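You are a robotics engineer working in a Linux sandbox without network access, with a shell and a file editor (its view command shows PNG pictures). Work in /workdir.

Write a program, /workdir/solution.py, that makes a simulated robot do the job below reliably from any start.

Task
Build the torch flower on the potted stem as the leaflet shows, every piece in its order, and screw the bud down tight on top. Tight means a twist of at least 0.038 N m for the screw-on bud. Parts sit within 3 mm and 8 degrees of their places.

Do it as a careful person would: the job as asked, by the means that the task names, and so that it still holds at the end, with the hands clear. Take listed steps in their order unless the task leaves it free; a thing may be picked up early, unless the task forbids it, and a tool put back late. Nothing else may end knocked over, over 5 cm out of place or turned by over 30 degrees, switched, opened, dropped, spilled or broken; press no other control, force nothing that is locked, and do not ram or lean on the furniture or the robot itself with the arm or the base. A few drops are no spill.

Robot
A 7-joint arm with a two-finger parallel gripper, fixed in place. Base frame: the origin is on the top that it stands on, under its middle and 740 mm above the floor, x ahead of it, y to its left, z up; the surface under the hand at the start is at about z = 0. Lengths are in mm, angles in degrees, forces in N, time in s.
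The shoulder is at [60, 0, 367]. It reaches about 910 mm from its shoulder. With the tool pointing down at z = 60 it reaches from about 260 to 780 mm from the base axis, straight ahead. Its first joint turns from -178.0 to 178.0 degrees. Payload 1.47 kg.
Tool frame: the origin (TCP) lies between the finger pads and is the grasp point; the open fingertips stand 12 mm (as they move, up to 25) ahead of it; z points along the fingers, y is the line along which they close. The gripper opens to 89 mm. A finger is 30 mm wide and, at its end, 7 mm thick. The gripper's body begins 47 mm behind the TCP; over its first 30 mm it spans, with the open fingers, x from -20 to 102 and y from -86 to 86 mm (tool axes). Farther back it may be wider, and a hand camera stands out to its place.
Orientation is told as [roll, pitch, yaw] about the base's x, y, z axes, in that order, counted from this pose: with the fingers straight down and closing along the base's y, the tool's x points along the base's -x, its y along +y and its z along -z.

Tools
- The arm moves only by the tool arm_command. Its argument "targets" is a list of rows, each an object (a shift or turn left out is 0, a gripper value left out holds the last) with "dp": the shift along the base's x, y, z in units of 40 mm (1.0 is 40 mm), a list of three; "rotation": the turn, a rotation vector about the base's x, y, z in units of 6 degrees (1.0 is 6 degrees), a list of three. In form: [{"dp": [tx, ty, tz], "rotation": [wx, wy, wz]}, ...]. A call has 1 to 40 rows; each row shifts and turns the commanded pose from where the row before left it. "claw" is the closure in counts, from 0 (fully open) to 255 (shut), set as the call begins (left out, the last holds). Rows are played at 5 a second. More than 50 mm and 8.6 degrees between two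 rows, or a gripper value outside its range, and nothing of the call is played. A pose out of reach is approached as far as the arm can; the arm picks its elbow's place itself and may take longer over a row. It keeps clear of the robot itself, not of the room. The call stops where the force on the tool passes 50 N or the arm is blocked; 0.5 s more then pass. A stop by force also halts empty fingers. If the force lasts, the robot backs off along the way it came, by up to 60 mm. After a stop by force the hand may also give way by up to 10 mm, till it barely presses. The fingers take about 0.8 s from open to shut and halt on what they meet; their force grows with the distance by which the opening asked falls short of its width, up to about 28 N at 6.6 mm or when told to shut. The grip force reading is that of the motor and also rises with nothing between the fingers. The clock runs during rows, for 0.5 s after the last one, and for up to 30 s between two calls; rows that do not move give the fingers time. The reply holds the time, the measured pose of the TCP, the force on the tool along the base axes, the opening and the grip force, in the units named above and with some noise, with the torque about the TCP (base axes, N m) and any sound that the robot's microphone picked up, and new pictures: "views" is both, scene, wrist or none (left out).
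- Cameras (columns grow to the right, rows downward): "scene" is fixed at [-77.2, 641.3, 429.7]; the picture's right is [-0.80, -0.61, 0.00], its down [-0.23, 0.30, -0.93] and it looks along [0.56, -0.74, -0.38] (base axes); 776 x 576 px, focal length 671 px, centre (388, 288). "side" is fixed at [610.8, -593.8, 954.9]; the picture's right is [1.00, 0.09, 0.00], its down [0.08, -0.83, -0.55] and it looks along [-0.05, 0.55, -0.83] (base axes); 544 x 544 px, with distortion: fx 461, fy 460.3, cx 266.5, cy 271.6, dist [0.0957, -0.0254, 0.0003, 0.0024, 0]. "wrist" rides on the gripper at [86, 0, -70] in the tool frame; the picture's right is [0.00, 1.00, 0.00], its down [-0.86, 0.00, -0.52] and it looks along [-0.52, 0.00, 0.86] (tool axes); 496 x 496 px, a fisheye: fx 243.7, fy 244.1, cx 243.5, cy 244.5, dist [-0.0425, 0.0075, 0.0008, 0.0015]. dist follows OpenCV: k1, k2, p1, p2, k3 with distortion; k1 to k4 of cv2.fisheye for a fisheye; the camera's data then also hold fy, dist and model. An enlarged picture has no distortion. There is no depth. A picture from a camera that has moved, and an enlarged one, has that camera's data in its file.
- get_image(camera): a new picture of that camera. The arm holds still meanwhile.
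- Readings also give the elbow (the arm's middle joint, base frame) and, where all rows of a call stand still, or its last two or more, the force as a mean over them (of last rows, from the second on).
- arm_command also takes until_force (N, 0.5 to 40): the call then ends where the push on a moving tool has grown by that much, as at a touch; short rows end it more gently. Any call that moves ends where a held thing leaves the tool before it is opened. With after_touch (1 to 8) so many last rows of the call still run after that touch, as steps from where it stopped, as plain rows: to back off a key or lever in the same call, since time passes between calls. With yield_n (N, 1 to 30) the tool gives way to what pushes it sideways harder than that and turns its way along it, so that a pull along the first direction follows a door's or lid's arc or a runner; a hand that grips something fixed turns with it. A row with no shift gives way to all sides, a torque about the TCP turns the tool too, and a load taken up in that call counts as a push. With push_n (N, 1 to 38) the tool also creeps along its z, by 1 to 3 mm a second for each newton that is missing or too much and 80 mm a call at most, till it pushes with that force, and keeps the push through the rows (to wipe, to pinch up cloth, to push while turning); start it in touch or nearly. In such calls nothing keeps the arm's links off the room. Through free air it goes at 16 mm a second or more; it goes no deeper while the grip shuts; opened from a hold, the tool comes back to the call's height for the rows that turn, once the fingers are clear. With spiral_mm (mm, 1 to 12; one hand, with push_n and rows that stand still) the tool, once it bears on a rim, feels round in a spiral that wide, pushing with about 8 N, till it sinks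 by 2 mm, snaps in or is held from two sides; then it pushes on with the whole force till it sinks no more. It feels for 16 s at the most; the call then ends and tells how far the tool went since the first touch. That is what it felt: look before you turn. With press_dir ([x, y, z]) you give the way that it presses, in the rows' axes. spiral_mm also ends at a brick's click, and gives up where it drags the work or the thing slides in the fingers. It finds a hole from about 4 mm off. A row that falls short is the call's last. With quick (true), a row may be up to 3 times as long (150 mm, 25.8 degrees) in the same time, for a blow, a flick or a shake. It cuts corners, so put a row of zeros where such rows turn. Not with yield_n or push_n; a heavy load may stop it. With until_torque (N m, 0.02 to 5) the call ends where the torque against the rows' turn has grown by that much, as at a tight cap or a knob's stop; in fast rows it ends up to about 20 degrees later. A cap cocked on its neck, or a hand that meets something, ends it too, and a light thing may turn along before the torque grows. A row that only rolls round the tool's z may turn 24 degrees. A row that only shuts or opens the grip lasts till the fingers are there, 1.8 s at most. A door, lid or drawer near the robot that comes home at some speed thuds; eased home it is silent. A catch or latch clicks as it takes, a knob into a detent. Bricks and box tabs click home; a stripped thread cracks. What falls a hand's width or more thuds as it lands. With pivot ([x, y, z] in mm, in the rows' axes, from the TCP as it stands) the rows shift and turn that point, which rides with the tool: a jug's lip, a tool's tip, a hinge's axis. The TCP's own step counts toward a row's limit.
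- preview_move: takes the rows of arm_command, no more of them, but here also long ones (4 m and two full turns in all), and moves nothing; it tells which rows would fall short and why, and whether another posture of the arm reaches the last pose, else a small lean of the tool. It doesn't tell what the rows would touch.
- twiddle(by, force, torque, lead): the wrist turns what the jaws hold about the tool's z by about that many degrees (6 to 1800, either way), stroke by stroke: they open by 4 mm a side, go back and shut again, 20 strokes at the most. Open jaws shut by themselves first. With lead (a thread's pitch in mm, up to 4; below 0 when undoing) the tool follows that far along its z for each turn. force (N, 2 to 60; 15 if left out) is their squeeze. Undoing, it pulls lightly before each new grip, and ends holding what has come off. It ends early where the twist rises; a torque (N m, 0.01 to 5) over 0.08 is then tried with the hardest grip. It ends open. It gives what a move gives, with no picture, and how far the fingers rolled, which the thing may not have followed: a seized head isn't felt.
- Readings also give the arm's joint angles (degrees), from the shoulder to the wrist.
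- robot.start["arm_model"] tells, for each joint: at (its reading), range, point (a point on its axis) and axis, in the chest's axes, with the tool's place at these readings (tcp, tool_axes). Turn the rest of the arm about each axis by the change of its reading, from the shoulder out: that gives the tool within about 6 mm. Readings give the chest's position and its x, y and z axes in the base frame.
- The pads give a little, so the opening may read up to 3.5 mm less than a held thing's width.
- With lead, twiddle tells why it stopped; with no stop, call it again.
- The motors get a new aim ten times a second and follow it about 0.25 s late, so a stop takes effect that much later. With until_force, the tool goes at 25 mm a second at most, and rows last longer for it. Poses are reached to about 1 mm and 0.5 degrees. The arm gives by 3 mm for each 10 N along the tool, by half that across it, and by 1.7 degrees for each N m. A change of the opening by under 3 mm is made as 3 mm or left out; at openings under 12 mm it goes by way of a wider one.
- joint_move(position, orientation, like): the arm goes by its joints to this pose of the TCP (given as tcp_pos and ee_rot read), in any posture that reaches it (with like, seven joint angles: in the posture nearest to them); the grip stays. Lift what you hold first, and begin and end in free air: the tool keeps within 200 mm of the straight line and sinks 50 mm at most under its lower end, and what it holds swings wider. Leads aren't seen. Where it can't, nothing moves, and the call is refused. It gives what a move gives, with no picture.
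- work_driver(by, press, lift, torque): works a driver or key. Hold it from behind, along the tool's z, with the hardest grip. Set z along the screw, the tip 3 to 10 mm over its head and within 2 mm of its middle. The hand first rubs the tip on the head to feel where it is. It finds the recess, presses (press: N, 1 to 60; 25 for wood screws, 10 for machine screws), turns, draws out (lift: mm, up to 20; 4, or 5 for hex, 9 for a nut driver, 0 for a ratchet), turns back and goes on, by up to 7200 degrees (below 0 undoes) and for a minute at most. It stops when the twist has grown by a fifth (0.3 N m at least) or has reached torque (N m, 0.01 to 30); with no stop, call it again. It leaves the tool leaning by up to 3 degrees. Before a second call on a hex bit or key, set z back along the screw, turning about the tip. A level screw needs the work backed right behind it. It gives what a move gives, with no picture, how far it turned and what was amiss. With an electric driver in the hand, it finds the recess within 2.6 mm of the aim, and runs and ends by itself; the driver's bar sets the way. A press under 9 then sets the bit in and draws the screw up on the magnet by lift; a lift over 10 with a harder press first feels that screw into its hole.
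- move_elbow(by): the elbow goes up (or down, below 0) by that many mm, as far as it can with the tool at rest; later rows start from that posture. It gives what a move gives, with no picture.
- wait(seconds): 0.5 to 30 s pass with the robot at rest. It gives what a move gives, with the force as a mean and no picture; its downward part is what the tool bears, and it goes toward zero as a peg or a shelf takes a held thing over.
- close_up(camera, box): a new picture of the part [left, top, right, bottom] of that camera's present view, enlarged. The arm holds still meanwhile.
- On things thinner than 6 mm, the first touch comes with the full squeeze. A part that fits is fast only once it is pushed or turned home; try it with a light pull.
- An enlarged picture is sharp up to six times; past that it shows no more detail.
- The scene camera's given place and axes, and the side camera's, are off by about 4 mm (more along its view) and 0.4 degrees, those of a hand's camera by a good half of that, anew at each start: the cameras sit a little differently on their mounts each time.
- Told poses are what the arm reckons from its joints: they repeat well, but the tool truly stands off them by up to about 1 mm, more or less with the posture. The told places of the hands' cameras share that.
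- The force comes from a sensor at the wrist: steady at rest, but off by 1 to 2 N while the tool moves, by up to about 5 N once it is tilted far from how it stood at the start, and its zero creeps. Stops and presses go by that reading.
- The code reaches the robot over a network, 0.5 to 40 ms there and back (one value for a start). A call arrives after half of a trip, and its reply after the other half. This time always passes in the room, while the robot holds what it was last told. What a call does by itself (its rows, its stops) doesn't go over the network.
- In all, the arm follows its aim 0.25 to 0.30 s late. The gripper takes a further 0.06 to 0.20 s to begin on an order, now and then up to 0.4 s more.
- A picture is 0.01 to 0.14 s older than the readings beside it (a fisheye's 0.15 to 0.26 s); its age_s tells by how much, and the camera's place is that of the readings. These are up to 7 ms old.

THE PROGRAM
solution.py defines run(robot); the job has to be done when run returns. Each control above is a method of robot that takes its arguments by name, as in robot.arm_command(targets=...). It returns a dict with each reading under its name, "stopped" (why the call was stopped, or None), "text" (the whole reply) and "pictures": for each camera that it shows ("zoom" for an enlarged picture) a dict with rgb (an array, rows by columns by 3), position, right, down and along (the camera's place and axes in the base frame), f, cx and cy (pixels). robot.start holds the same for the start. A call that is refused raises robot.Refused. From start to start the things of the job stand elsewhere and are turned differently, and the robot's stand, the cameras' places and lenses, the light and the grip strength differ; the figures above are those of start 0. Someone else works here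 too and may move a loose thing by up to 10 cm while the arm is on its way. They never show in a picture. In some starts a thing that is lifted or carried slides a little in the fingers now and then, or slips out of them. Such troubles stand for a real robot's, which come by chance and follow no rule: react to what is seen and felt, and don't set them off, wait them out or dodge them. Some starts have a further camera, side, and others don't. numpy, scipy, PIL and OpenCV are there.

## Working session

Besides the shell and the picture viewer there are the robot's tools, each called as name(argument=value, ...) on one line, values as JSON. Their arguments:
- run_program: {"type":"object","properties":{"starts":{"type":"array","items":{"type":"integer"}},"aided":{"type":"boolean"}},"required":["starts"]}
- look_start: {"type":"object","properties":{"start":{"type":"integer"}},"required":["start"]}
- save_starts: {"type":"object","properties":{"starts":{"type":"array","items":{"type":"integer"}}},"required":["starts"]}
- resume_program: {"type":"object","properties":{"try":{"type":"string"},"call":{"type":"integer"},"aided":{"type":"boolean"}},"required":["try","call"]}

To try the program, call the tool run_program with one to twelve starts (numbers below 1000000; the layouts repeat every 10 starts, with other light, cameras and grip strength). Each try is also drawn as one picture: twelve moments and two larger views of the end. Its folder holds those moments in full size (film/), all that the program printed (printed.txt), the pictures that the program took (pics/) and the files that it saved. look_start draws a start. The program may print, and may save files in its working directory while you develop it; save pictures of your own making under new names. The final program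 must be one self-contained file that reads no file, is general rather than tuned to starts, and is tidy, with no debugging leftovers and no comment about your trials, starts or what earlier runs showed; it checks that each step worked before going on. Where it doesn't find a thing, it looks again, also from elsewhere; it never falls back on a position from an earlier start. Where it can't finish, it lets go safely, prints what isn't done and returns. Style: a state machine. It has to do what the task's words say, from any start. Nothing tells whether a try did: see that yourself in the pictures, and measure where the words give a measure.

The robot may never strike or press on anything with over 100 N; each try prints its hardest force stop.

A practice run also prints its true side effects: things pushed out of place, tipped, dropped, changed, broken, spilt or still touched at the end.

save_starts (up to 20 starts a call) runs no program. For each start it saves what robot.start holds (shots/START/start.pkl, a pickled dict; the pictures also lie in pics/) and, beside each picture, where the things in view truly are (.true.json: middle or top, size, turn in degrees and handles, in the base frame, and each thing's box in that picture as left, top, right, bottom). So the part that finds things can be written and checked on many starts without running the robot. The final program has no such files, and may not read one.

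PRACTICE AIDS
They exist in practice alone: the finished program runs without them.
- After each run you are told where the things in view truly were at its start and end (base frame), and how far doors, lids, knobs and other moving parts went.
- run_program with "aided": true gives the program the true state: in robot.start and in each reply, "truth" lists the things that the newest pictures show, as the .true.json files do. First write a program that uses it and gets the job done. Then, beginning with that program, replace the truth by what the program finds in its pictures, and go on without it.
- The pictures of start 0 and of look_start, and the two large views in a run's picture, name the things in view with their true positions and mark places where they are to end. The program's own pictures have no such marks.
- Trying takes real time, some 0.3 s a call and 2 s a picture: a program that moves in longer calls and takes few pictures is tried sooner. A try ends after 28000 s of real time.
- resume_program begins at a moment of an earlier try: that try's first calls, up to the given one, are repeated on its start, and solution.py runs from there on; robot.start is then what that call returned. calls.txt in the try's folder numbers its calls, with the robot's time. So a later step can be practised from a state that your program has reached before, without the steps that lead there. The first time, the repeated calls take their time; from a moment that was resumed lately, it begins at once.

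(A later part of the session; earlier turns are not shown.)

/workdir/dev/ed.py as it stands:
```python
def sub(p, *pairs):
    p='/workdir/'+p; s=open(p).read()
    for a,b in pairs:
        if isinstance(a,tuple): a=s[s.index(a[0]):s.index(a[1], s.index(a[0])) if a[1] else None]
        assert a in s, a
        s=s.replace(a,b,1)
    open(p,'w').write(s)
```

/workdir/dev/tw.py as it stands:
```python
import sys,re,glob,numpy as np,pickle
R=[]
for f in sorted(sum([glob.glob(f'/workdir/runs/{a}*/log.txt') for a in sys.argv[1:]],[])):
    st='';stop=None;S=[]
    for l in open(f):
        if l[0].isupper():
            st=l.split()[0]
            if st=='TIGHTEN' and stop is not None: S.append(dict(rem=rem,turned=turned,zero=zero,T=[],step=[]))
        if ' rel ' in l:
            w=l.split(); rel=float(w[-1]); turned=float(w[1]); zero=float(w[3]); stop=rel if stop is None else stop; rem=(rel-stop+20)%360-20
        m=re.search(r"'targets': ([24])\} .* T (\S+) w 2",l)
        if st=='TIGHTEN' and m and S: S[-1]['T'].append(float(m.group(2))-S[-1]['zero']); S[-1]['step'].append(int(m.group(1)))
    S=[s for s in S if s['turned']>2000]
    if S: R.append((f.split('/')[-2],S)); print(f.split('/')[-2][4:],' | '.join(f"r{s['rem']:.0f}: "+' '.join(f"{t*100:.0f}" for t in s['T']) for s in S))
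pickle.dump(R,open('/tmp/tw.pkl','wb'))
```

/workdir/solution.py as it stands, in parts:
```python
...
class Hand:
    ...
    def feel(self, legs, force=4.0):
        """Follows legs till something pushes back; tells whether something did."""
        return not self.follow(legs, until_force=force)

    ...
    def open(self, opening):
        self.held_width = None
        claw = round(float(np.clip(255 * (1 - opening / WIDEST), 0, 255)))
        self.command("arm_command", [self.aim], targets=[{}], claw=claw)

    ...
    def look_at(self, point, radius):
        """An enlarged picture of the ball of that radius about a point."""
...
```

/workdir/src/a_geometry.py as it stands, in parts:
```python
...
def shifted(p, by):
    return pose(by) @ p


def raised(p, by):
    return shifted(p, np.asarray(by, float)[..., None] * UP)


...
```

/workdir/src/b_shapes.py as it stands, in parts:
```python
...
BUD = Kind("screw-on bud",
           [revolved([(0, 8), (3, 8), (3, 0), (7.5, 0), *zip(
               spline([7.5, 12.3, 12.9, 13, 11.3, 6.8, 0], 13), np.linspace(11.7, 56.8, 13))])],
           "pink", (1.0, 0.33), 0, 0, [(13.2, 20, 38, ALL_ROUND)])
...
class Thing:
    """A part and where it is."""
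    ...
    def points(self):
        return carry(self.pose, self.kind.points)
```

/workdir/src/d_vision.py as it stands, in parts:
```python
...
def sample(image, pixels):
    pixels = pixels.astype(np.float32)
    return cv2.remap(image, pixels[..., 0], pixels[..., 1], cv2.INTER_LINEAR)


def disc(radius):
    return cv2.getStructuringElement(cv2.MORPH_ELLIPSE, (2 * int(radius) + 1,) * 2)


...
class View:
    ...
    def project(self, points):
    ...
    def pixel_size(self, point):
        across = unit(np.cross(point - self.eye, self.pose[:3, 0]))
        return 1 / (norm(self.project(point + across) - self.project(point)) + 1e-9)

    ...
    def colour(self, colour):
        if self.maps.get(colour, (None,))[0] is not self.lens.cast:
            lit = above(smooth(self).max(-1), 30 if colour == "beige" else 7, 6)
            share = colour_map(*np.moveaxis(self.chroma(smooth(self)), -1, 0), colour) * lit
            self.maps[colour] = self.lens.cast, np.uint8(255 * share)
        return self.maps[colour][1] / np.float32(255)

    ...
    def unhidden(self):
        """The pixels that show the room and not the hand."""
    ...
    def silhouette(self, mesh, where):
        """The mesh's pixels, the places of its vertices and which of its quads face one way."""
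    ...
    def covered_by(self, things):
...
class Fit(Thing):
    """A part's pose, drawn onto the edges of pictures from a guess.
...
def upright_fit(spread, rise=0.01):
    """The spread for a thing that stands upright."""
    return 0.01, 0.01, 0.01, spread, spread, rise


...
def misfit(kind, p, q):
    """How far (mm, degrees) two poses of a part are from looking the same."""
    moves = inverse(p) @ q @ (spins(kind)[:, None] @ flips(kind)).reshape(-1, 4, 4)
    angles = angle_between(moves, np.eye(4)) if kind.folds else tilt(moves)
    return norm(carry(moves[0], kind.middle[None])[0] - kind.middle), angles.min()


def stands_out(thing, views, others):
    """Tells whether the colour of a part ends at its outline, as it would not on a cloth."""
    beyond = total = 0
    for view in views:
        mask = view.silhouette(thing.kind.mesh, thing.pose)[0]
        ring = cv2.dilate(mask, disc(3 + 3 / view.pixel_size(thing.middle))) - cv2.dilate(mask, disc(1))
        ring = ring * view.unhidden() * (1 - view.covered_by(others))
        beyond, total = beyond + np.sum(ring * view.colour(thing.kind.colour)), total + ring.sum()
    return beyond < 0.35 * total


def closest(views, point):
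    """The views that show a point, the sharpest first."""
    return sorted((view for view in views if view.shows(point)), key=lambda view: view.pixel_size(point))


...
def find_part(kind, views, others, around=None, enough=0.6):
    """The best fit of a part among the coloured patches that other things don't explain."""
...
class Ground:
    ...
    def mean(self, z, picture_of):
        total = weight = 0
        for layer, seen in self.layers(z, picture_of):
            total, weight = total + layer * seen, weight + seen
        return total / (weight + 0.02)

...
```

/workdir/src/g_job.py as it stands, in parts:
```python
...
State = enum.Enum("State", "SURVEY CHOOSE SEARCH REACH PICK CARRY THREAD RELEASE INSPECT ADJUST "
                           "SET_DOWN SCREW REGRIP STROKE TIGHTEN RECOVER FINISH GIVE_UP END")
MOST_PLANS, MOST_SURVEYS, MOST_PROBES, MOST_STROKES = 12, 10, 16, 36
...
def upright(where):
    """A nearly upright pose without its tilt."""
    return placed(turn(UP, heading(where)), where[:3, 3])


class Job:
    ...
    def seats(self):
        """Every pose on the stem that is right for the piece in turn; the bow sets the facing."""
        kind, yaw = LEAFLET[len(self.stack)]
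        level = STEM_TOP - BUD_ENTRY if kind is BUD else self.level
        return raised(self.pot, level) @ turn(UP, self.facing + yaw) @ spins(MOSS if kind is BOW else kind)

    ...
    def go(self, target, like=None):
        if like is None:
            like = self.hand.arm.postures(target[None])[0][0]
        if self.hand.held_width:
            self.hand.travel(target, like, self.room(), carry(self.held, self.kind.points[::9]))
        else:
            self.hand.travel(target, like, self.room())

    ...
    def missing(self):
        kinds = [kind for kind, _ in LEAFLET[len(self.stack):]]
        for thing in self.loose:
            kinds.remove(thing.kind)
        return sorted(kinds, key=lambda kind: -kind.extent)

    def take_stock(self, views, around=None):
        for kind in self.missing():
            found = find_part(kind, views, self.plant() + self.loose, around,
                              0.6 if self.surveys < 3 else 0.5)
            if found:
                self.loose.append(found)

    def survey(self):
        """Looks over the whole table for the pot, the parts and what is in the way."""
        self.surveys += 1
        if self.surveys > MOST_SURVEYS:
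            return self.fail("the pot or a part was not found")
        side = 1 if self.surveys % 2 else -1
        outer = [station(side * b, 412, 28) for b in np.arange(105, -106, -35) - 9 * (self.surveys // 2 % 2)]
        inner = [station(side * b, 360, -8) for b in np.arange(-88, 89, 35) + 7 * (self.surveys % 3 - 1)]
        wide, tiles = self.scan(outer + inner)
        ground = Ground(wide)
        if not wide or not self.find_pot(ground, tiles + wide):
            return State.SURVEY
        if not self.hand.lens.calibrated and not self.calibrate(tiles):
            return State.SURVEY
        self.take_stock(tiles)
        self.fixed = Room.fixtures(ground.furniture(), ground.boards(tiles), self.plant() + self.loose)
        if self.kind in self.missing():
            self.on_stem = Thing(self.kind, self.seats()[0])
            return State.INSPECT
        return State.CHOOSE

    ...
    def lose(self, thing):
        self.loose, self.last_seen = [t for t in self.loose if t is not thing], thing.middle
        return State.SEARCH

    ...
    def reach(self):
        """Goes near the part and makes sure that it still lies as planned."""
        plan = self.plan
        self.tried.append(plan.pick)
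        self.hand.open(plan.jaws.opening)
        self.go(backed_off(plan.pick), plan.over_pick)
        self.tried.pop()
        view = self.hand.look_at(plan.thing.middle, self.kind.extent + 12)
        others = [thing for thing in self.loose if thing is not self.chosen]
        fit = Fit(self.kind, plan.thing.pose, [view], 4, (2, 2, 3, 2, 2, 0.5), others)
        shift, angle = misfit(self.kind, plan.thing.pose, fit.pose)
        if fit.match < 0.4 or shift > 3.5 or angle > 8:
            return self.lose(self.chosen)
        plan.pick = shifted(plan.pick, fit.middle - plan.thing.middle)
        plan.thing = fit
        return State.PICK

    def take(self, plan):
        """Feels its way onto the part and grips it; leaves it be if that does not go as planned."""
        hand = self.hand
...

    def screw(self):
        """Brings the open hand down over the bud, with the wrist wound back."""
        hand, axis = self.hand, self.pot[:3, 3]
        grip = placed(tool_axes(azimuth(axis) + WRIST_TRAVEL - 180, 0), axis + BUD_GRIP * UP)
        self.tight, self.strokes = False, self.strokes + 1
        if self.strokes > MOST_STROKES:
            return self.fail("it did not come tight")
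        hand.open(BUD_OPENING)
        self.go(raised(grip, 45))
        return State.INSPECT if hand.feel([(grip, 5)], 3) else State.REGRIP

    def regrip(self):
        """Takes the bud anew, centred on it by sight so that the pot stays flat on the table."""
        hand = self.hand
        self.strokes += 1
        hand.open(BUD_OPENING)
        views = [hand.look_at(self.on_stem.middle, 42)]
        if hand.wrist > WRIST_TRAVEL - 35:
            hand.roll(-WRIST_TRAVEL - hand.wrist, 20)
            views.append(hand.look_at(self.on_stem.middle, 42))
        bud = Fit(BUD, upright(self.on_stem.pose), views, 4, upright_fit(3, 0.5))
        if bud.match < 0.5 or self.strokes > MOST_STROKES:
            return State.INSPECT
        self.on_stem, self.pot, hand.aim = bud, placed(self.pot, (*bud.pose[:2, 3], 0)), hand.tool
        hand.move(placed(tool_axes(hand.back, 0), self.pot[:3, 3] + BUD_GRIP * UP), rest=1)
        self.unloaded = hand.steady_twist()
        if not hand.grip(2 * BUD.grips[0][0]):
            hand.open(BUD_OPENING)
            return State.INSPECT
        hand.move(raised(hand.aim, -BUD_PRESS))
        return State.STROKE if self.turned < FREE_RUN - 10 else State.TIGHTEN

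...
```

```bash
cd /workdir && cat > /tmp/e.py <<'EOF'
exec(open('/workdir/dev/ed.py').read())
sub('src/d_vision.py',
(('def stands_out(', 'def closest('), '''def stands_out(thing, views, others):
    """Tells whether a part is in sight, and its colour ends at its outline as a cloth's would not."""
    shown = beyond = total = 0
    for view in views:
        free = view.unhidden() * (1 - view.covered_by(others))
        mask = view.silhouette(thing.kind.mesh, thing.pose)[0]
        around = cv2.dilate(mask, disc(3 + 3 / view.pixel_size(thing.middle)))
        ring = (around - cv2.dilate(mask, disc(1))) * free
        shown += sample(free, view.project(thing.points[None, ::5])).mean()
        beyond, total = beyond + np.sum(ring * view.colour(thing.kind.colour)), total + ring.sum()
    return shown > 1.3 and beyond < 0.35 * total


'''))
sub('src/g_job.py',
(('    def take_stock(', '    def survey('), '''    def take_stock(self, views, around=None):
        """Finds the missing parts on the table; what may already sit on the stem is left out."""
        plant = self.plant() + [Thing(self.kind, self.seats()[0])]
        for kind in self.missing():
            found = find_part(kind, views, plant + self.loose, around, 0.6 if self.surveys < 3 else 0.5)
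            if found:
                self.loose.append(found)

'''),
(('        self.tried.pop()\n', '        return State.PICK'), '''        view = self.hand.look_at(plan.thing.middle, self.kind.extent + 12)
        others = [thing for thing in self.loose if thing is not self.chosen]
        fit = Fit(self.kind, plan.thing.pose, [view], 4, (2, 2, 3, 2, 2, 0.5), others)
        if fit.match < 0.4:
            return self.lose(self.chosen)
        self.tried.pop()
        shift, angle = misfit(self.kind, plan.thing.pose, fit.pose)
        if shift > 3.5 or angle > 8:
            return self.lose(self.chosen)
        if fit.match > 0.55:
            plan.pick, plan.thing = shifted(plan.pick, fit.middle - plan.thing.middle), fit
'''),
('''        self.go(raised(grip, 45))
        return State.INSPECT if hand.feel([(grip, 5)], 3) else State.REGRIP
''', '''        self.go(raised(grip, 45))
        if self.see_bud([hand.look_at(self.on_stem.middle, 42)]) is None or hand.feel([(grip, 5)], 3):
            return State.INSPECT
        return State.REGRIP
'''),
('''    def screw(self):
''', '''    def see_bud(self, views):
        bud = Fit(BUD, upright(self.on_stem.pose), views, 4, upright_fit(3, 0.5))
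        return bud if bud.match > 0.5 else None

    def screw(self):
'''),
('''        bud = Fit(BUD, upright(self.on_stem.pose), views, 4, upright_fit(3, 0.5))
        if bud.match < 0.5 or self.strokes > MOST_STROKES:
''', '''        bud = self.see_bud(views)
        if bud is None or self.strokes > MOST_STROKES:
'''))
EOF
python /tmp/e.py && bash dev/mk.sh dev/dbg.py && python -c "import ast;ast.parse(open('solution.py').read())" && cat src/a_geometry.py src/b_shapes.py src/c_hand.py
```

```text
import contextlib
import copy
import dataclasses
import enum
import functools
import itertools
import math

import cv2
import numpy as np
from scipy.interpolate import CubicSpline
from scipy.linalg import block_diag
from scipy.spatial.transform import Rotation

# ---------------------------------------------------------------------------------------------
# Geometry.  A pose is a 4 x 4 matrix; most helpers also take stacks of them.
# ---------------------------------------------------------------------------------------------

EY, UP = np.eye(3)[1:]
FINGERS_DOWN = np.diag([-1.0, 1.0, -1.0])


def norm(v):
    return np.linalg.norm(v, axis=-1)


def unit(v):
    v = np.asarray(v, float)
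    return v / (norm(v)[..., None] + 1e-12)


def rotation(vector):
    """Rotation matrices for rotation vectors in radians."""
    vector = np.asarray(vector, float)
    return Rotation.from_rotvec(vector.reshape(-1, 3)).as_matrix().reshape(vector.shape + (3,))


def rotation_vector(matrix):
    return Rotation.from_matrix(matrix.reshape(-1, 3, 3)).as_rotvec().reshape(matrix.shape[:-1])


def pose(position=(0, 0, 0), axes=np.eye(3)):
    position, axes = np.asarray(position, float), np.asarray(axes, float)
    out = np.zeros(np.broadcast_shapes(position.shape[:-1], axes.shape[:-2]) + (4, 4))
    out[..., :3, :3], out[..., :3, 3], out[..., 3, 3] = axes, position, 1.0
    return out


def turn(axis, degrees):
    return pose(axes=rotation(np.radians(degrees)[..., None] * np.asarray(axis, float)))


def inverse(p):
    axes = np.swapaxes(p[..., :3, :3], -1, -2)
    return pose(-(axes @ p[..., :3, 3:])[..., 0], axes)


def carry(p, points):
    """Points (n x 3) moved by a pose, or by each of a stack of poses."""
    return points @ np.swapaxes(p[..., :3, :3], -1, -2) + p[..., None, :3, 3]


def shifted(p, by):
    return pose(by) @ p


def raised(p, by):
    return shifted(p, np.asarray(by, float)[..., None] * UP)


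def placed(p, position):
    return pose(position, p[..., :3, :3])


def angle_between(p, q):
    trace = np.sum(p[..., :3, :3] * q[..., :3, :3], axis=(-1, -2))
    return np.degrees(np.arccos(np.clip((trace - 1) / 2, -1, 1)))


def distance(p, q):
    return norm(p[..., :3, 3] - q[..., :3, 3])


def tilt(p):
    """Angle between a pose's z and the vertical."""
    return np.degrees(np.arccos(np.clip(p[..., 2, 2], -1, 1)))


def heading(p):
    """Turn of a nearly upright pose about the vertical."""
    return np.degrees(np.arctan2(p[..., 1, 0] - p[..., 0, 1], p[..., 0, 0] + p[..., 1, 1]))


def wrap(degrees, period=360.0):
    return (degrees + period / 2) % period - period / 2


def between(p, q, shares):
    """Poses on the straight way from p to q."""
    shares = np.asarray(shares, float)[..., None]
    spin = rotation(shares * rotation_vector(q[:3, :3] @ p[:3, :3].T))
    return pose(p[:3, 3] + shares * (q[:3, 3] - p[:3, 3]), spin @ p[:3, :3])


def squared_up(columns):
    u, _, vt = np.linalg.svd(np.array(columns, float).T)
    return u @ vt


def lattice(*axes):
    return np.stack(np.meshgrid(*axes, indexing="ij"), -1).reshape(-1, len(axes)).astype(float)


# ---------------------------------------------------------------------------------------------
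# The kit.  A part's frame has its origin under the hub, z along the bore, x through a petal.
# ---------------------------------------------------------------------------------------------

BORE, THREAD_PITCH = 3.6, 1.0
SOIL, STEM_TOP, POT_RADIUS = 42.0, 237.0, 46.0
BOARD_TOP, BOARD_SIZES = 18.0, ((244, 280), (270, 300))


class Mesh:
    """A surface made of tubes: grids of points whose rings are closed."""

    def __init__(self, tubes):
        quads, edges, neighbours = [], [], []
        vertex_count = quad_count = 0
        for tube in tubes:
            rings, around = tube.shape[:2]
            v = np.arange(rings * around).reshape(rings, around) + vertex_count
            q = np.arange((rings - 1) * around).reshape(rings - 1, around) + quad_count
            w = np.roll(v, -1, 1)
            quads.append(np.dstack([v[:-1], w[:-1], w[1:], v[1:]]).reshape(-1, 4))
            for edge, beside in (((w[:-1], w[1:]), 1), ((v[1:], w[1:]), 0)):
                edges.append(np.dstack(edge).reshape(-1, 2))
                neighbours.append(np.dstack([q, np.roll(q, -1, beside)]).reshape(-1, 2))
            vertex_count += v.size
            quad_count += q.size
        self.vertices = np.concatenate([tube.reshape(-1, 3) for tube in tubes])
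        self.quads, self.edges, self.neighbours = map(np.concatenate, (quads, edges, neighbours))

    def surface(self, spacing):
        """Points that cover the surface evenly."""
        found = []
        for a, b, c, d in self.vertices[self.quads]:
            s, t = (np.linspace(0, 1, int(max(norm(e), norm(f)) * 1.5 / spacing) + 2)
                    for e, f in ((b - a, c - d), (d - a, c - b)))
            s, t = s[:, None, None], t[:, None]
            found.append(((a + s * (b - a)) * (1 - t) + (d + s * (c - d)) * t).reshape(-1, 3))
        found = np.concatenate(found)
        return found[np.unique(np.round(found / spacing), axis=0, return_index=True)[1]]


def spline(knots, count):
    return CubicSpline(np.linspace(0, 1, len(knots)), knots)(np.linspace(0, 1, count))


def revolved(profile, sides=24):
    radius, z = np.array(profile, float).T[..., None]
    angle = np.linspace(0, 2 * np.pi, sides, endpoint=False)
    return np.dstack([radius * np.cos(angle), radius * np.sin(angle), z + 0 * angle])


def hub(radius, height, sides=24):
    return revolved([(BORE, 0), (radius, 0), (radius, height), (BORE, height), (BORE, 0)], sides)


def petals(count, radii, heights, half_widths, bend, curl):
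    """A ring of thin petals; bend wraps them round the axis and curl lifts their edges."""
    r, z, w = spline(np.c_[radii, heights, half_widths + [0]], 11).T[..., None]
    y = w * np.array([-1, -0.5, 0, 0.5, 1, 0.5, 0, -0.5])
    lift = curl * y * y / 100 + np.minimum(w, 1) * 0.15 * np.array([0, 1, 1, 1, 0, -1, -1, -1])
    arc = bend * y / r
    slope = unit(np.gradient(np.c_[r, z], axis=0))
    petal = np.dstack([r - y * np.sin(arc / 2) * np.sinc(arc / 2 / np.pi) - lift * slope[:, 1:],
                       y * np.sinc(arc / np.pi), z + lift * slope[:, :1]])
    return [petal @ turn(UP, 360 * k / count)[:3, :3].T for k in range(count)]


def ribbons(knots, count):
    """A band that stands on edge along a curve, and its mirror image."""
    line = spline(knots, count)
    side = unit(np.gradient(line, axis=0))[:, ::-1] * [0.15, -0.15]
    band = np.stack([np.c_[line + s * side, np.full(count, z)]
                     for s, z in ((1, 2.2), (1, 9.8), (-1, 9.8), (-1, 2.2))], 1)
    ends = band.mean(1, keepdims=True).repeat(4, 1)
    band = np.concatenate([ends[:1], band, ends[-1:]])
    return [band, band * [-1, 1, 1]]


class Kind:
    """One sort of part.

    colour, tint: its colour family and its usual log chroma.
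    rise:         what it adds to the height of the stack.
    folds:        how often it repeats in a turn (0: it is round).
    grips:        where the pads may bear: (half width, lowest z, highest z, headings of the hand).
    two_way:      it is the same after half a turn about its y.
    soft:         it gives in a grip.
    """

    def __init__(self, name, tubes, colour, tint=None, rise=0, folds=0, grips=(), two_way=False,
                 soft=False):
        self.name, self.colour, self.tint, self.rise = name, colour, tint, rise
        self.folds, self.grips, self.two_way, self.soft = folds, grips, two_way, soft
        self.mesh = Mesh(tubes)
        self.radius = norm(self.mesh.vertices[:, :2]).max()
        self.height = self.mesh.vertices[:, 2].max()
        self.middle = self.height / 2 * UP
        self.extent = norm(self.mesh.vertices - self.middle).max()
        self.cell = self.extent / 14
        self.points = self.mesh.surface(min(2.0, 0.7 * self.cell))

    def squeezed(self, along, opening):
        """The same part as it looks between fingers that close along a direction."""
        if not self.soft:
            return self
        other, share = copy.copy(self), 1 - min(1, opening / (2 * self.grips[0][0]))
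        other.mesh = copy.copy(self.mesh)
        other.mesh.vertices = self.mesh.vertices @ (np.eye(3) - share * np.outer(along, along))
        return other


ALL_ROUND = np.arange(0, 360, 15)

MOSS = Kind("moss disc", [hub(27, 9, 40)], "green", (-0.21, -1.45), 9, 0,
            [(27, 0, 9, ALL_ROUND)], two_way=True)
BOW = Kind("ribbon bow",
           [hub(7, 12), *ribbons([(3.1, -5.2), (11.4, -13.1), (15.9, -24.9)], 6),
            *ribbons([(6.5, 2.4), (14.9, 9.9), (22, 11.9), (30.4, 8), (32.9, 2), (31, -4.6),
                      (24.8, -6), (15.3, -3.6), (6, -1.1)], 17)],
           "yellow", (0.28, -1.8), 12, 1,
           [(33.2, 2.2, 9.8, np.array([90, 270])), (10.5, 2.2, 12, np.array([0, 180]))], two_way=True)
LEAVES = Kind("leaf pair",
              [hub(8, 14), *petals(2, [6.9, 20.3, 32.9, 46.1, 59.3, 72.3],
                                   [3.5, 7.9, 12, 15.7, 15.5, 12.8],
                                   [1.9, 12.2, 14.8, 13.8, 9.2], 0, -0.2)],
              "green", (-0.51, -2.3), 14, 2, [(8, 0, 14, ALL_ROUND)])
SLEEVE = Kind("stem sleeve", [hub(6.85, 16)], "green", (-0.63, -1.9), 16, 0,
              [(6.85, 0, 16, ALL_ROUND)], two_way=True)
CALYX = Kind("calyx",
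             [hub(8, 12), *petals(5, [7, 10.3, 14.2, 17.7, 20.6, 24.4],
                                  [1.7, 3.7, 5.8, 7.5, 7.8, 7.4],
                                  [1.1, 4.5, 5.9, 5.5, 3.9], 0.3, 0.8)],
             "green", (-0.64, -2.2), 12, 5, [(8, 0, 12, ALL_ROUND)])
LARGE_WHORL = Kind("large whorl",
                   [hub(8, 15), *petals(7, [7, 19, 29, 40.3, 50.7, 60.2],
                                        [2, 4, 6.2, 6.3, 4.9, 1.6],
                                        [3, 9.5, 12.5, 13.2, 10], 0.3, 1.2)],
                   "pink", (2.45, 2.1), 15, 7, [(8, 0, 15, ALL_ROUND)])
MEDIUM_WHORL = Kind("medium whorl",
                    [hub(8, 15), *petals(7, [7, 16, 25.4, 34.8, 43.5, 52.2],
                                         [2, 4.9, 7.2, 9.8, 12.1, 11.2],
                                         [3, 8, 11.5, 12.2, 9.6], 0.2, 0.6)],
                    "pink", (2.87, 2.4), 15, 7, [(8, 0, 15, ALL_ROUND)])
SMALL_WHORL = Kind("small whorl",
                   [hub(8, 15), *petals(6, [7, 15.8, 24.5, 32.2, 37.8, 43.2],
                                        [2.1, 3.4, 7.6, 13.3, 19.1, 22.1],
                                        [3.1, 8.3, 11.5, 12.1, 9.5], 0.4, 1.6)],
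                   "pink", (2.52, 1.14), 15, 6, [(8, 0, 15, ALL_ROUND)])
WIDE_CUP = Kind("wide petal cup",
                [hub(8, 15), *petals(6, [7, 16.2, 22.8, 25.5, 27, 29.5],
                                     [2.3, 5.5, 12.3, 18.3, 25.6, 33.1],
                                     [4, 11, 14, 14.1, 10.4], 0.8, 0.1)],
                "pink", (1.73, 0.78), 15, 6, [(26.7, 17, 28, np.arange(0, 360, 60))], soft=True)
MEDIUM_CUP = Kind("medium petal cup",
                  [hub(8, 15), *petals(6, [7, 13.9, 19.2, 21.7, 22.9, 25.3],
                                       [2.3, 5.2, 11.8, 18.5, 26.1, 34.1],
                                       [4, 9.3, 12.8, 12.2, 8.8], 0.9, -0.2)],
                  "pink", (0.65, 0.12), 15, 6, [(22.7, 17, 28, np.arange(0, 360, 60))], soft=True)
NARROW_CUP = Kind("narrow petal cup",
                  [hub(8, 15), *petals(5, [7, 12.8, 16.5, 18.1, 18.9, 20.8],
                                       [2.1, 5.3, 12.2, 18.9, 26.1, 34.1],
                                       [5, 10.1, 12.5, 12.3, 8.7], 1, -0.3)],
                  "beige", (0.17, -0.24), 15, 5, [(20, 17, 28, np.arange(18, 360, 36))], soft=True)
BUD = Kind("screw-on bud",
           [revolved([(0, 8), (3, 8), (3, 0), (7.5, 0), *zip(
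               spline([7.5, 12.3, 12.9, 13, 11.3, 6.8, 0], 13), np.linspace(11.7, 56.8, 13))])],
           "pink", (1.0, 0.33), 0, 0, [(13.2, 20, 38, ALL_ROUND)])

POT = Kind("pot", [revolved([(0, 0), (36.6, 0), (41.9, 31.9), (POT_RADIUS, 31.9), (POT_RADIUS, 41),
                             (44.1, SOIL), (0, SOIL)], 40)], "clay")


def stem_above(low):
    shaft = [(3, z) for z in np.linspace(low, STEM_TOP - 2.1, 12)]
    return Kind("stem", [revolved([(0, low), *shaft, (1.8, STEM_TOP), (0, STEM_TOP)])], "stem")


def board_top(halves):
    corners = np.array([(1, 1), (-1, 1), (-1, -1), (1, -1)]) * halves
    rim = np.linspace(corners, np.roll(corners, -1, 0), 20, endpoint=False, axis=1).reshape(-1, 2)
    rings = [np.c_[(1 - abs(s)) * rim, np.full(len(rim), BOARD_TOP + s / 20)] for s in np.linspace(1, -1, 15)]
    return Kind("board", [np.array(rings)], "wood")


STEM = stem_above(SOIL)

# The leaflet: the pieces from the soil up, each with its turn about the stem from the bow's.
LEAFLET = [(MOSS, 0), (BOW, 0), (LEAVES, 0), (SLEEVE, 0), (LEAVES, 90), (SLEEVE, 0), (CALYX, 0),
           (LARGE_WHORL, 28.6), (MEDIUM_WHORL, 3), (SMALL_WHORL, 55.5), (WIDE_CUP, 23.5),
           (MEDIUM_CUP, 48), (NARROW_CUP, 26), (BUD, 0)]


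class Thing:
    """A part and where it is."""

    def __init__(self, kind, where):
        self.kind, self.pose = kind, where

    @property
    def middle(self):
        return carry(self.pose, self.kind.middle[None])[0]

    @property
    def points(self):
        return carry(self.pose, self.kind.points)


# ---------------------------------------------------------------------------------------------
# The hand and the arm.
# ---------------------------------------------------------------------------------------------

WIDEST = 88.9
LEAST_BEND = math.radians(32)  # with a straighter elbow the arm falls short of its aim
CAMERA = pose((85.65, 0, -70.2), np.array([[0, 1, 0], [-0.85564, 0, -0.51757],
                                           [-0.51757, 0, 0.85564]]).T)
BODY_BOXES = np.array([
    [(-21, -52, -75), (29, 52, -47)], [(-30, -52, -110), (34, 52, -75)],
    [(-38, -52, -150), (38, 52, -110)], [(-57, -18, -121), (-30, 18, -79)],
    [(-42, -58, -175), (42, 58, -150)], [(-44, -44, -200), (44, 44, -175)],
    [(74, -20, -97), (97, 20, -70)], [(86, -20, -90), (103, 20, -64)],
    [(95, -20, -95), (109, 20, -72)], [(34, -12, -125), (58, 12, -103)],
    [(58, -12, -112), (80, 12, -90)]], float)
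FOREARM = np.array([(0, -10), (0, 60), (55, 58), (105, 40), (155, 12), (215, 0), (275, 0)], float)


def tip_reach(opening):
    """How far the fingertips stand ahead of the TCP."""
    return math.sqrt(55 ** 2 - (opening / 2 - 9) ** 2) - 29.9


def finger_boxes(opening, closing_to=None):
    """The room that the fingers take, on their way to a smaller opening if one is given."""
    closing_to = opening if closing_to is None else closing_to
    inner, outer, tip = closing_to / 2, opening / 2, max(tip_reach(opening), tip_reach(closing_to))
    one = np.array([[(-15, inner, tip - 45), (15, outer + 7, tip)],
                    [(-10, inner, tip - 45), (10, outer + 13, tip - 10)],
                    [(-18, inner + 2, tip - 58), (18, outer + 28, tip - 38)],
                    [(-18, inner + 2, tip - 85), (18, outer + 44, tip - 55)]])
    return np.concatenate([one, np.sort(one * [1, -1, 1], axis=1)])


def hand_boxes(opening, closing_to=None):
    return np.concatenate([finger_boxes(opening, closing_to), BODY_BOXES])


def box_skin(boxes, spacings):
    """Points on the faces of boxes."""
    found = []
    for (low, high), spacing in zip(boxes, spacings):
        points = lattice(*(np.linspace(a, b, int((b - a) / spacing) + 2) for a, b in zip(low, high)))
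        found.append(points[(np.isclose(points, low) | np.isclose(points, high)).any(1)])
    return np.concatenate(found)


def hand_skin(opening, closing_to=None):
    """Points on the hand, with a margin round all but the fingers' ends."""
    margins = np.array([0, 1, 3, 4] * 2 + [5] * len(BODY_BOXES))[:, None, None] * [[-1], [1]]
    return box_skin(hand_boxes(opening, closing_to) + margins,
                    [6, 9, 14, 18] * 2 + [20] * len(BODY_BOXES))


def box_gap(points, boxes):
    """Distance of points from the nearest box, negative inside."""
    gap = np.inf
    for low, high in boxes:
        beyond = np.maximum(low - points, points - high)
        gap = np.minimum(gap, norm(np.maximum(beyond, 0)) + np.minimum(beyond.max(-1), 0))
    return gap


def tool_axes(back, lean):
    """The tool with its camera away from the heading 'back', leaning the body towards it."""
    return turn(UP, back) @ turn(EY, lean) @ pose(axes=FINGERS_DOWN)


def back_of(tool):
    return heading(tool @ pose(axes=FINGERS_DOWN))


class Arm:
    """Kinematics for stacks of joint vectors (radians)."""

    def __init__(self, start):
        model, chest = start["arm_model"], np.array(start["chest position"])
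        self.zero, self.limits = np.radians(model["at"]), np.radians(model["range"])
        self.points, self.axes = np.array(model["point"]) + chest, unit(model["axis"])
        self.tool = pose(np.array(model["tcp"]) + chest, squared_up(model["tool_axes"]))
        self.shoulder = self.points[1]

    def forward(self, joints):
        """The tool's pose, and a point on each joint's axis with that axis."""
        spins = rotation((joints - self.zero)[..., None] * self.axes)
        links = pose(self.points - (spins @ self.points[..., None])[..., 0], spins)
        chain, points, axes = np.eye(4), [], []
        for i in range(7):
            chain = chain @ links[..., i, :, :]
            points.append(chain[..., :3, :3] @ self.points[i] + chain[..., :3, 3])
            axes.append(chain[..., :3, :3] @ self.axes[i])
        return chain @ self.tool, np.stack(points, -2), np.stack(axes, -2)

    def solve(self, targets, joints, rounds=40):
        """Joints near the given ones, elbow up, for each target; and which of them reach it."""
        joints = np.array(np.broadcast_to(joints, targets.shape[:-2] + (7,)))
        for n in range(rounds + 1):
            tool, points, axes = self.forward(joints)
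            error = np.concatenate([(targets[..., :3, 3] - tool[..., :3, 3]) / 300, rotation_vector(
                targets[..., :3, :3] @ np.swapaxes(tool[..., :3, :3], -1, -2))], -1)
            if n == rounds:
                return joints, norm(error) < 0.003
            levers = np.cross(axes, tool[..., None, :3, 3] - points) / 300
            columns = np.concatenate([levers, axes], -1)
            rows = np.swapaxes(columns, -1, -2)
            drift = -joints * [0, 0, 0.3, 0, 0, 0, 0] * (n < rounds - 8)
            left = error[..., None] - rows @ drift[..., None]
            step = drift + (columns @ np.linalg.solve(rows @ columns + 1e-3 * np.eye(6), left))[..., 0]
            step /= np.maximum(1, 2 * np.abs(step).max(-1, keepdims=True))
            joints = np.clip(joints + step, self.limits[:, 0] + 0.05, self.limits[:, 1] - 0.05)

    def bent_to(self, joints, place):
        """The posture with the same wrist that has the tool at a place."""
        for _ in range(15):
            tool, points, axes = self.forward(joints)
            levers = np.cross(axes, tool[:3, 3] - points).T * [1, 1, 0, 1, 0, 0, 0]
            joints = joints + np.clip(np.linalg.pinv(levers, 0.03) @ (place - tool[:3, 3]), -0.2, 0.2)
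            joints = np.clip(joints, self.limits[:, 0] + 0.05, self.limits[:, 1] - 0.05)
        return joints

    def postures(self, targets):
        """The plainest posture for each target, and its strain (infinite: out of reach)."""
        wrist = targets[..., :3, 3] - 247 * targets[..., :3, 2] - self.shoulder
        swing = np.arctan2(wrist[..., 1], wrist[..., 0])
        roll = np.radians(wrap(np.degrees(swing) - back_of(targets) - 180))
        seeds = np.tile([0, 0.2, 0, 1.9, 0, 1.0, 0], (4,) + swing.shape + (1,))
        seeds[..., 0], seeds[..., 6] = swing, np.clip(roll, -2.6, 2.6)
        seeds[1, ..., 5] = -0.5
        seeds[2:, ..., 4] = np.reshape([1.2, -1.2], (2,) + (1,) * swing.ndim)
        joints, reached = self.solve(np.broadcast_to(targets, (4,) + targets.shape), seeds)
        strain = np.where(reached & (np.abs(joints[..., 4]) < 1.8), self.strain(joints), np.inf)
        best = strain.argmin(0)
        return np.take_along_axis(joints, best[None, ..., None], 0)[0], strain.min(0)

    def strain(self, joints):
        """Grows near the joints' stops, with a swung elbow and with a stretched or folded arm."""
        spare = np.minimum(joints - self.limits[:, 0], self.limits[:, 1] - joints)
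        return (np.sum(np.maximum(0, 1 - spare / 0.35), -1) * 2 + 2 * np.abs(joints[..., 2])
                + 0.3 * np.abs(joints[..., 4]) + 4 * np.maximum(0, 1 - joints[..., 3]) ** 2
                + 4 * np.maximum(0, joints[..., 3] - 2.7))

    def links(self, joints):
        """Centres of the balls that hold the wrist and the forearm, which bulges to one side."""
        tool, points, axes = self.forward(joints)
        forearm = points[..., 5:6, :] - FOREARM @ axes[..., 4:6, :]
        last = carry(tool, np.outer((-205, -260), UP))
        return np.concatenate([forearm, last, (last + points[..., 5:6, :]) / 2], -2)
```

run_program(starts=[100,101,102,103])

```text
start 100: the program ran to its end; ended at 1095 s after 794 calls; force stops 0; side effects: none; picture: runs/042_start100/film.png
truly, at the start (base frame, mm): weighted stem pot middle [515.0, -67.0, 118.0], turned -132.0 degrees; moss disc middle [239.0, 92.0, 23.0], turned -37.0 degrees; ribbon bow middle [278.0, 160.0, 24.0], turned -37.0 degrees; leaf pair middle [425.0, 272.0, 17.0], turned -98.0 degrees; stem sleeve middle [413.0, 87.0, 26.0], turned -160.0 degrees; leaf pair middle [358.0, 188.0, 27.0], turned -40.0 degrees; stem sleeve middle [266.0, 298.0, 8.0], turned 90.0 degrees; calyx middle [334.0, 300.0, 24.0], turned 139.0 degrees; large whorl middle [815.0, -237.0, 26.0], turned -46.0 degrees; medium whorl middle [722.0, -132.0, 26.0], turned -46.0 degrees; small whorl middle [726.0, -336.0, 29.0], turned -46.0 degrees; wide petal cup middle [667.0, -239.0, 35.0], turned -46.0 degrees; medium petal cup middle [576.0, -237.0, 35.0], turned -46.0 degrees; narrow petal cup middle [551.0, -329.0, 17.0], turned -73.0 degrees; screw-on bud middle [451.0, 24.0, 12.0], turned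 -36.0 degrees; greenery board middle [347.0, 136.0, 13.0], turned -37.0 degrees
truly, at the end (base frame, mm): weighted stem pot middle [523.0, -69.0, 118.0], turned -162.0 degrees; moss disc middle [524.0, -69.0, 46.0], turned -68.0 degrees; ribbon bow middle [523.0, -67.0, 57.0], turned 27.0 degrees; leaf pair middle [524.0, -69.0, 71.0], turned -153.0 degrees; stem sleeve middle [523.0, -68.0, 85.0], turned 12.0 degrees; leaf pair middle [523.0, -69.0, 101.0], turned 115.0 degrees; stem sleeve middle [523.0, -69.0, 114.0], turned -20.0 degrees; calyx middle [524.0, -66.0, 128.0], turned 96.0 degrees; large whorl middle [520.0, -68.0, 142.0], turned 157.0 degrees; medium whorl middle [524.0, -67.0, 157.0], turned 81.0 degrees; small whorl middle [523.0, -69.0, 176.0], turned 142.0 degrees; wide petal cup middle [524.0, -68.0, 196.0], turned 168.0 degrees; medium petal cup middle [523.0, -68.0, 212.0], turned 131.0 degrees; narrow petal cup middle [523.0, -68.0, 227.0], turned 121.0 degrees; screw-on bud middle [523.0, -69.0, 254.0], turned 42.0 degrees; greenery board middle [347.0, 136.0, 13.0], turned -37.0 degrees
0:survey choose reach pick carry thread release inspect; 13:choose reach pick set_down search choose reach pick carry thread release inspect screw regrip stroke regrip stroke regrip stroke regrip stroke regrip stroke regrip stroke regrip stroke regrip stroke regrip stroke regrip stroke regrip tighten regrip tighten regrip tighten regrip tighten inspect finish

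start 101: the program ran to its end; ended at 1091 s after 805 calls; force stops 0; side effects: none; picture: runs/042_start101/film.png
truly, at the start (base frame, mm): weighted stem pot middle [445.0, -64.0, 118.0], turned -27.0 degrees; moss disc middle [165.0, 133.0, 23.0], turned -45.0 degrees; ribbon bow middle [304.0, 283.0, 24.0], turned -95.0 degrees; leaf pair middle [245.0, -24.0, 11.0], turned -36.0 degrees; stem sleeve middle [382.0, 78.0, 6.0], turned -135.0 degrees; leaf pair middle [277.0, 218.0, 26.0], turned -45.0 degrees; stem sleeve middle [439.0, 195.0, 26.0], turned -95.0 degrees; calyx middle [272.0, 124.0, 24.0], turned -45.0 degrees; large whorl middle [809.0, -218.0, 26.0], turned -45.0 degrees; medium whorl middle [713.0, -115.0, 26.0], turned -45.0 degrees; small whorl middle [721.0, -318.0, 29.0], turned -45.0 degrees; wide petal cup middle [645.0, -262.0, 35.0], turned -154.0 degrees; medium petal cup middle [569.0, -223.0, 35.0], turned -45.0 degrees; narrow petal cup middle [593.0, -372.0, 17.0], turned -119.0 degrees; screw-on bud middle [467.0, 142.0, 14.0], turned -22.0 degrees; whorl board middle [700.0, -226.0, 13.0], turned -45.0 degrees
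truly, at the end (base frame, mm): weighted stem pot middle [448.0, -63.0, 118.0], turned -33.0 degrees; moss disc middle [449.0, -64.0, 46.0], turned -75.0 degrees; ribbon bow middle [448.0, -66.0, 57.0], turned 157.0 degrees; leaf pair middle [448.0, -63.0, 101.0], turned 67.0 degrees; stem sleeve middle [448.0, -64.0, 114.0], turned -172.0 degrees; leaf pair middle [449.0, -64.0, 71.0], turned -24.0 degrees; stem sleeve middle [449.0, -64.0, 85.0], turned -2.0 degrees; calyx middle [450.0, -65.0, 128.0], turned -60.0 degrees; large whorl middle [446.0, -64.0, 142.0], turned -174.0 degrees; medium whorl middle [450.0, -61.0, 157.0], turned 57.0 degrees; small whorl middle [449.0, -63.0, 176.0], turned -89.0 degrees; wide petal cup middle [448.0, -63.0, 196.0], turned 178.0 degrees; medium petal cup middle [449.0, -63.0, 212.0], turned 142.0 degrees; narrow petal cup middle [448.0, -63.0, 227.0], turned 107.0 degrees; screw-on bud middle [448.0, -63.0, 254.0], turned -69.0 degrees; greenery board middle [278.0, 161.0, 13.0], turned -45.0 degrees
0:survey choose reach pick carry thread release inspect; 4:choose reach pick carry thread release inspect adjust release inspect; 6:choose reach pick carry thread release inspect adjust release inspect; 8:choose reach pick carry SLIPPED search choose reach pick carry thread release inspect; 13:choose reach pick carry thread release inspect screw regrip stroke regrip stroke regrip stroke regrip stroke regrip stroke regrip stroke regrip stroke regrip stroke regrip stroke regrip stroke regrip tighten regrip tighten inspect finish

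start 102: the program ran to its end; ended at 1165 s after 872 calls; force stops 0; side effects: none; picture: runs/042_start102/film.png
truly, at the start (base frame, mm): weighted stem pot middle [390.0, 282.0, 118.0], turned 106.0 degrees; moss disc middle [16.0, 234.0, 23.0], turned 3.0 degrees; ribbon bow middle [2.0, 311.0, 24.0], turned 3.0 degrees; leaf pair middle [47.0, 492.0, 11.0], turned 29.0 degrees; stem sleeve middle [139.0, 348.0, 26.0], turned -101.0 degrees; leaf pair middle [29.0, 375.0, 26.0], turned 3.0 degrees; stem sleeve middle [259.0, 481.0, 8.0], turned 97.0 degrees; calyx middle [95.0, 308.0, 24.0], turned 3.0 degrees; large whorl middle [726.0, 418.0, 26.0], turned 0.0 degrees; medium whorl middle [586.0, 423.0, 26.0], turned 0.0 degrees; small whorl middle [753.0, 257.0, 29.0], turned -88.0 degrees; wide petal cup middle [595.0, 317.0, 35.0], turned 81.0 degrees; medium petal cup middle [634.0, 235.0, 35.0], turned 144.0 degrees; narrow petal cup middle [597.0, 157.0, 17.0], turned -124.0 degrees; screw-on bud middle [215.0, 365.0, 12.0], turned 45.0 degrees; greenery board middle [71.0, 337.0, 13.0], turned 3.0 degrees
truly, at the end (base frame, mm): weighted stem pot middle [394.0, 290.0, 118.0], turned 88.0 degrees; moss disc middle [394.0, 290.0, 46.0], turned -63.0 degrees; ribbon bow middle [392.0, 291.0, 57.0], turned 72.0 degrees; leaf pair middle [395.0, 290.0, 101.0], turned -17.0 degrees; stem sleeve middle [393.0, 290.0, 114.0], turned 68.0 degrees; leaf pair middle [395.0, 290.0, 71.0], turned 72.0 degrees; stem sleeve middle [394.0, 290.0, 85.0], turned 19.0 degrees; calyx middle [392.0, 289.0, 128.0], turned -143.0 degrees; large whorl middle [391.0, 291.0, 142.0], turned 154.0 degrees; medium whorl middle [395.0,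 288.0, 157.0], turned -78.0 degrees; small whorl middle [394.0, 290.0, 176.0], turned -111.0 degrees; wide petal cup middle [393.0, 290.0, 196.0], turned 155.0 degrees; medium petal cup middle [393.0, 290.0, 212.0], turned 178.0 degrees; narrow petal cup middle [394.0, 289.0, 227.0], turned -47.0 degrees; screw-on bud middle [394.0, 290.0, 254.0], turned 7.0 degrees; greenery board middle [72.0, 335.0, 13.0], turned 3.0 degrees
0:survey choose reach pick carry thread release inspect; 1:choose reach pick carry SLIPPED search choose reach pick carry thread release inspect; 2:choose reach pick carry thread release inspect adjust release inspect; 6:choose reach pick carry thread release inspect adjust release inspect; 13:choose reach pick carry thread release inspect screw regrip stroke regrip stroke regrip stroke regrip stroke regrip stroke regrip stroke regrip stroke regrip stroke regrip stroke regrip stroke regrip tighten regrip tighten regrip tighten inspect finish

start 103: the program ran to its end; ended at 1039 s after 748 calls; force stops 0; side effects: none; picture: runs/042_start103/film.png
truly, at the start (base frame, mm): weighted stem pot middle [276.0, -383.0, 118.0], turned -162.0 degrees; moss disc middle [226.0, -90.0, 23.0], turned -78.0 degrees; ribbon bow middle [259.0, -240.0, 24.0], turned 154.0 degrees; leaf pair middle [452.0, 20.0, 25.0], turned 51.0 degrees; stem sleeve middle [484.0, -233.0, 8.0], turned 33.0 degrees; leaf pair middle [414.0, -122.0, 26.0], turned 50.0 degrees; stem sleeve middle [347.0, -248.0, 26.0], turned 31.0 degrees; calyx middle [311.0, -157.0, 24.0], turned -78.0 degrees; large whorl middle [418.0, -726.0, 26.0], turned -90.0 degrees; medium whorl middle [423.0, -585.0, 26.0], turned -90.0 degrees; small whorl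 middle [263.0, -758.0, 29.0], turned -81.0 degrees; wide petal cup middle [320.0, -576.0, 35.0], turned 56.0 degrees; medium petal cup middle [241.0, -582.0, 35.0], turned -87.0 degrees; narrow petal cup middle [129.0, -694.0, 17.0], turned -135.0 degrees; screw-on bud middle [309.0, 23.0, 12.0], turned 123.0 degrees; greenery board middle [336.0, -129.0, 13.0], turned -78.0 degrees
truly, at the end (base frame, mm): weighted stem pot middle [276.0, -385.0, 118.0], turned -169.0 degrees; moss disc middle [276.0, -385.0, 46.0], turned 131.0 degrees; ribbon bow middle [274.0, -386.0, 57.0], turned 112.0 degrees; leaf pair middle [276.0, -385.0, 71.0], turned -68.0 degrees; stem sleeve middle [277.0, -384.0, 114.0], turned 126.0 degrees; leaf pair middle [276.0, -385.0, 101.0], turned -158.0 degrees; stem sleeve middle [276.0, -385.0, 85.0], turned -158.0 degrees; calyx middle [275.0, -386.0, 128.0], turned -105.0 degrees; large whorl middle [278.0, -383.0, 142.0], turned 40.0 degrees; medium whorl middle [278.0, -386.0, 157.0], turned -38.0 degrees; small whorl middle [276.0, -384.0, 176.0], turned 49.0 degrees; wide petal cup middle [276.0, -385.0, 196.0], turned -105.0 degrees; medium petal cup middle [276.0, -385.0, 212.0], turned 40.0 degrees; narrow petal cup middle [277.0, -385.0, 227.0], turned -7.0 degrees; screw-on bud middle [276.0, -385.0, 254.0], turned 101.0 degrees; greenery board middle [336.0, -129.0, 13.0], turned -78.0 degrees
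0:survey choose reach pick carry thread release inspect; 11:choose reach pick carry thread release inspect adjust release inspect; 12:choose reach pick carry thread release inspect adjust release inspect; 13:choose reach pick carry thread release inspect screw regrip stroke regrip stroke regrip stroke regrip stroke regrip stroke regrip stroke regrip stroke regrip stroke regrip stroke regrip stroke regrip tighten regrip tighten inspect finish
```

```bash
cd /workdir && cat dev/chk.py && python dev/chk.py "27 -153 115 96 157 81 142 168 131 121" "157 -24 67 -60 -174 57 -89 178 142 107" "72 72 -17 -143 154 -78 -111 155 178 -47" "112 -68 -158 -105 40 -38 49 -105 40 -7"; python dev/tw.py 042; cat runs/042_start100/printed.txt | tail -5
```

```text
# chk.py "bow leaves71 leaves101 calyx large medium small wide mcup narrow" ...   deviation of true yaws from the leaflet
import sys
T=[(0,180),(90,180),(0,72),(28,360/7),(2.5,360/7),(54.5,60),(21.5,60),(46,60),(24.5,72)]
for a in sys.argv[1:]:
    v=list(map(float,a.split())); 
    d=min(([round((y-v[0]-f-t+p/2)%p-p/2) for y,(t,p) in zip(v[1:],T)] for f in (0,180)),key=lambda d:max(map(abs,d)))
    print(d,'worst',max(map(abs,d)))
[0, -2, -3, -1, 0, 0, 0, -2, -2] worst 3
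[-1, 0, -1, 1, 0, 0, 0, -1, -2] worst 2
[0, 1, 1, 3, 2, 2, 2, 0, 0] worst 3
[0, 0, -1, 3, 2, 2, 2, 2, 0] worst 3
0:survey choose reach pick carry thread release inspect; 13:choose reach pick set_down search choose reach pick carry thread release inspect screw regrip stroke regrip stroke regrip stroke regrip stroke regrip stroke regrip stroke regrip stroke regrip stroke regrip stroke regrip stroke regrip tighten regrip tighten regrip tighten regrip tighten inspect finish
```

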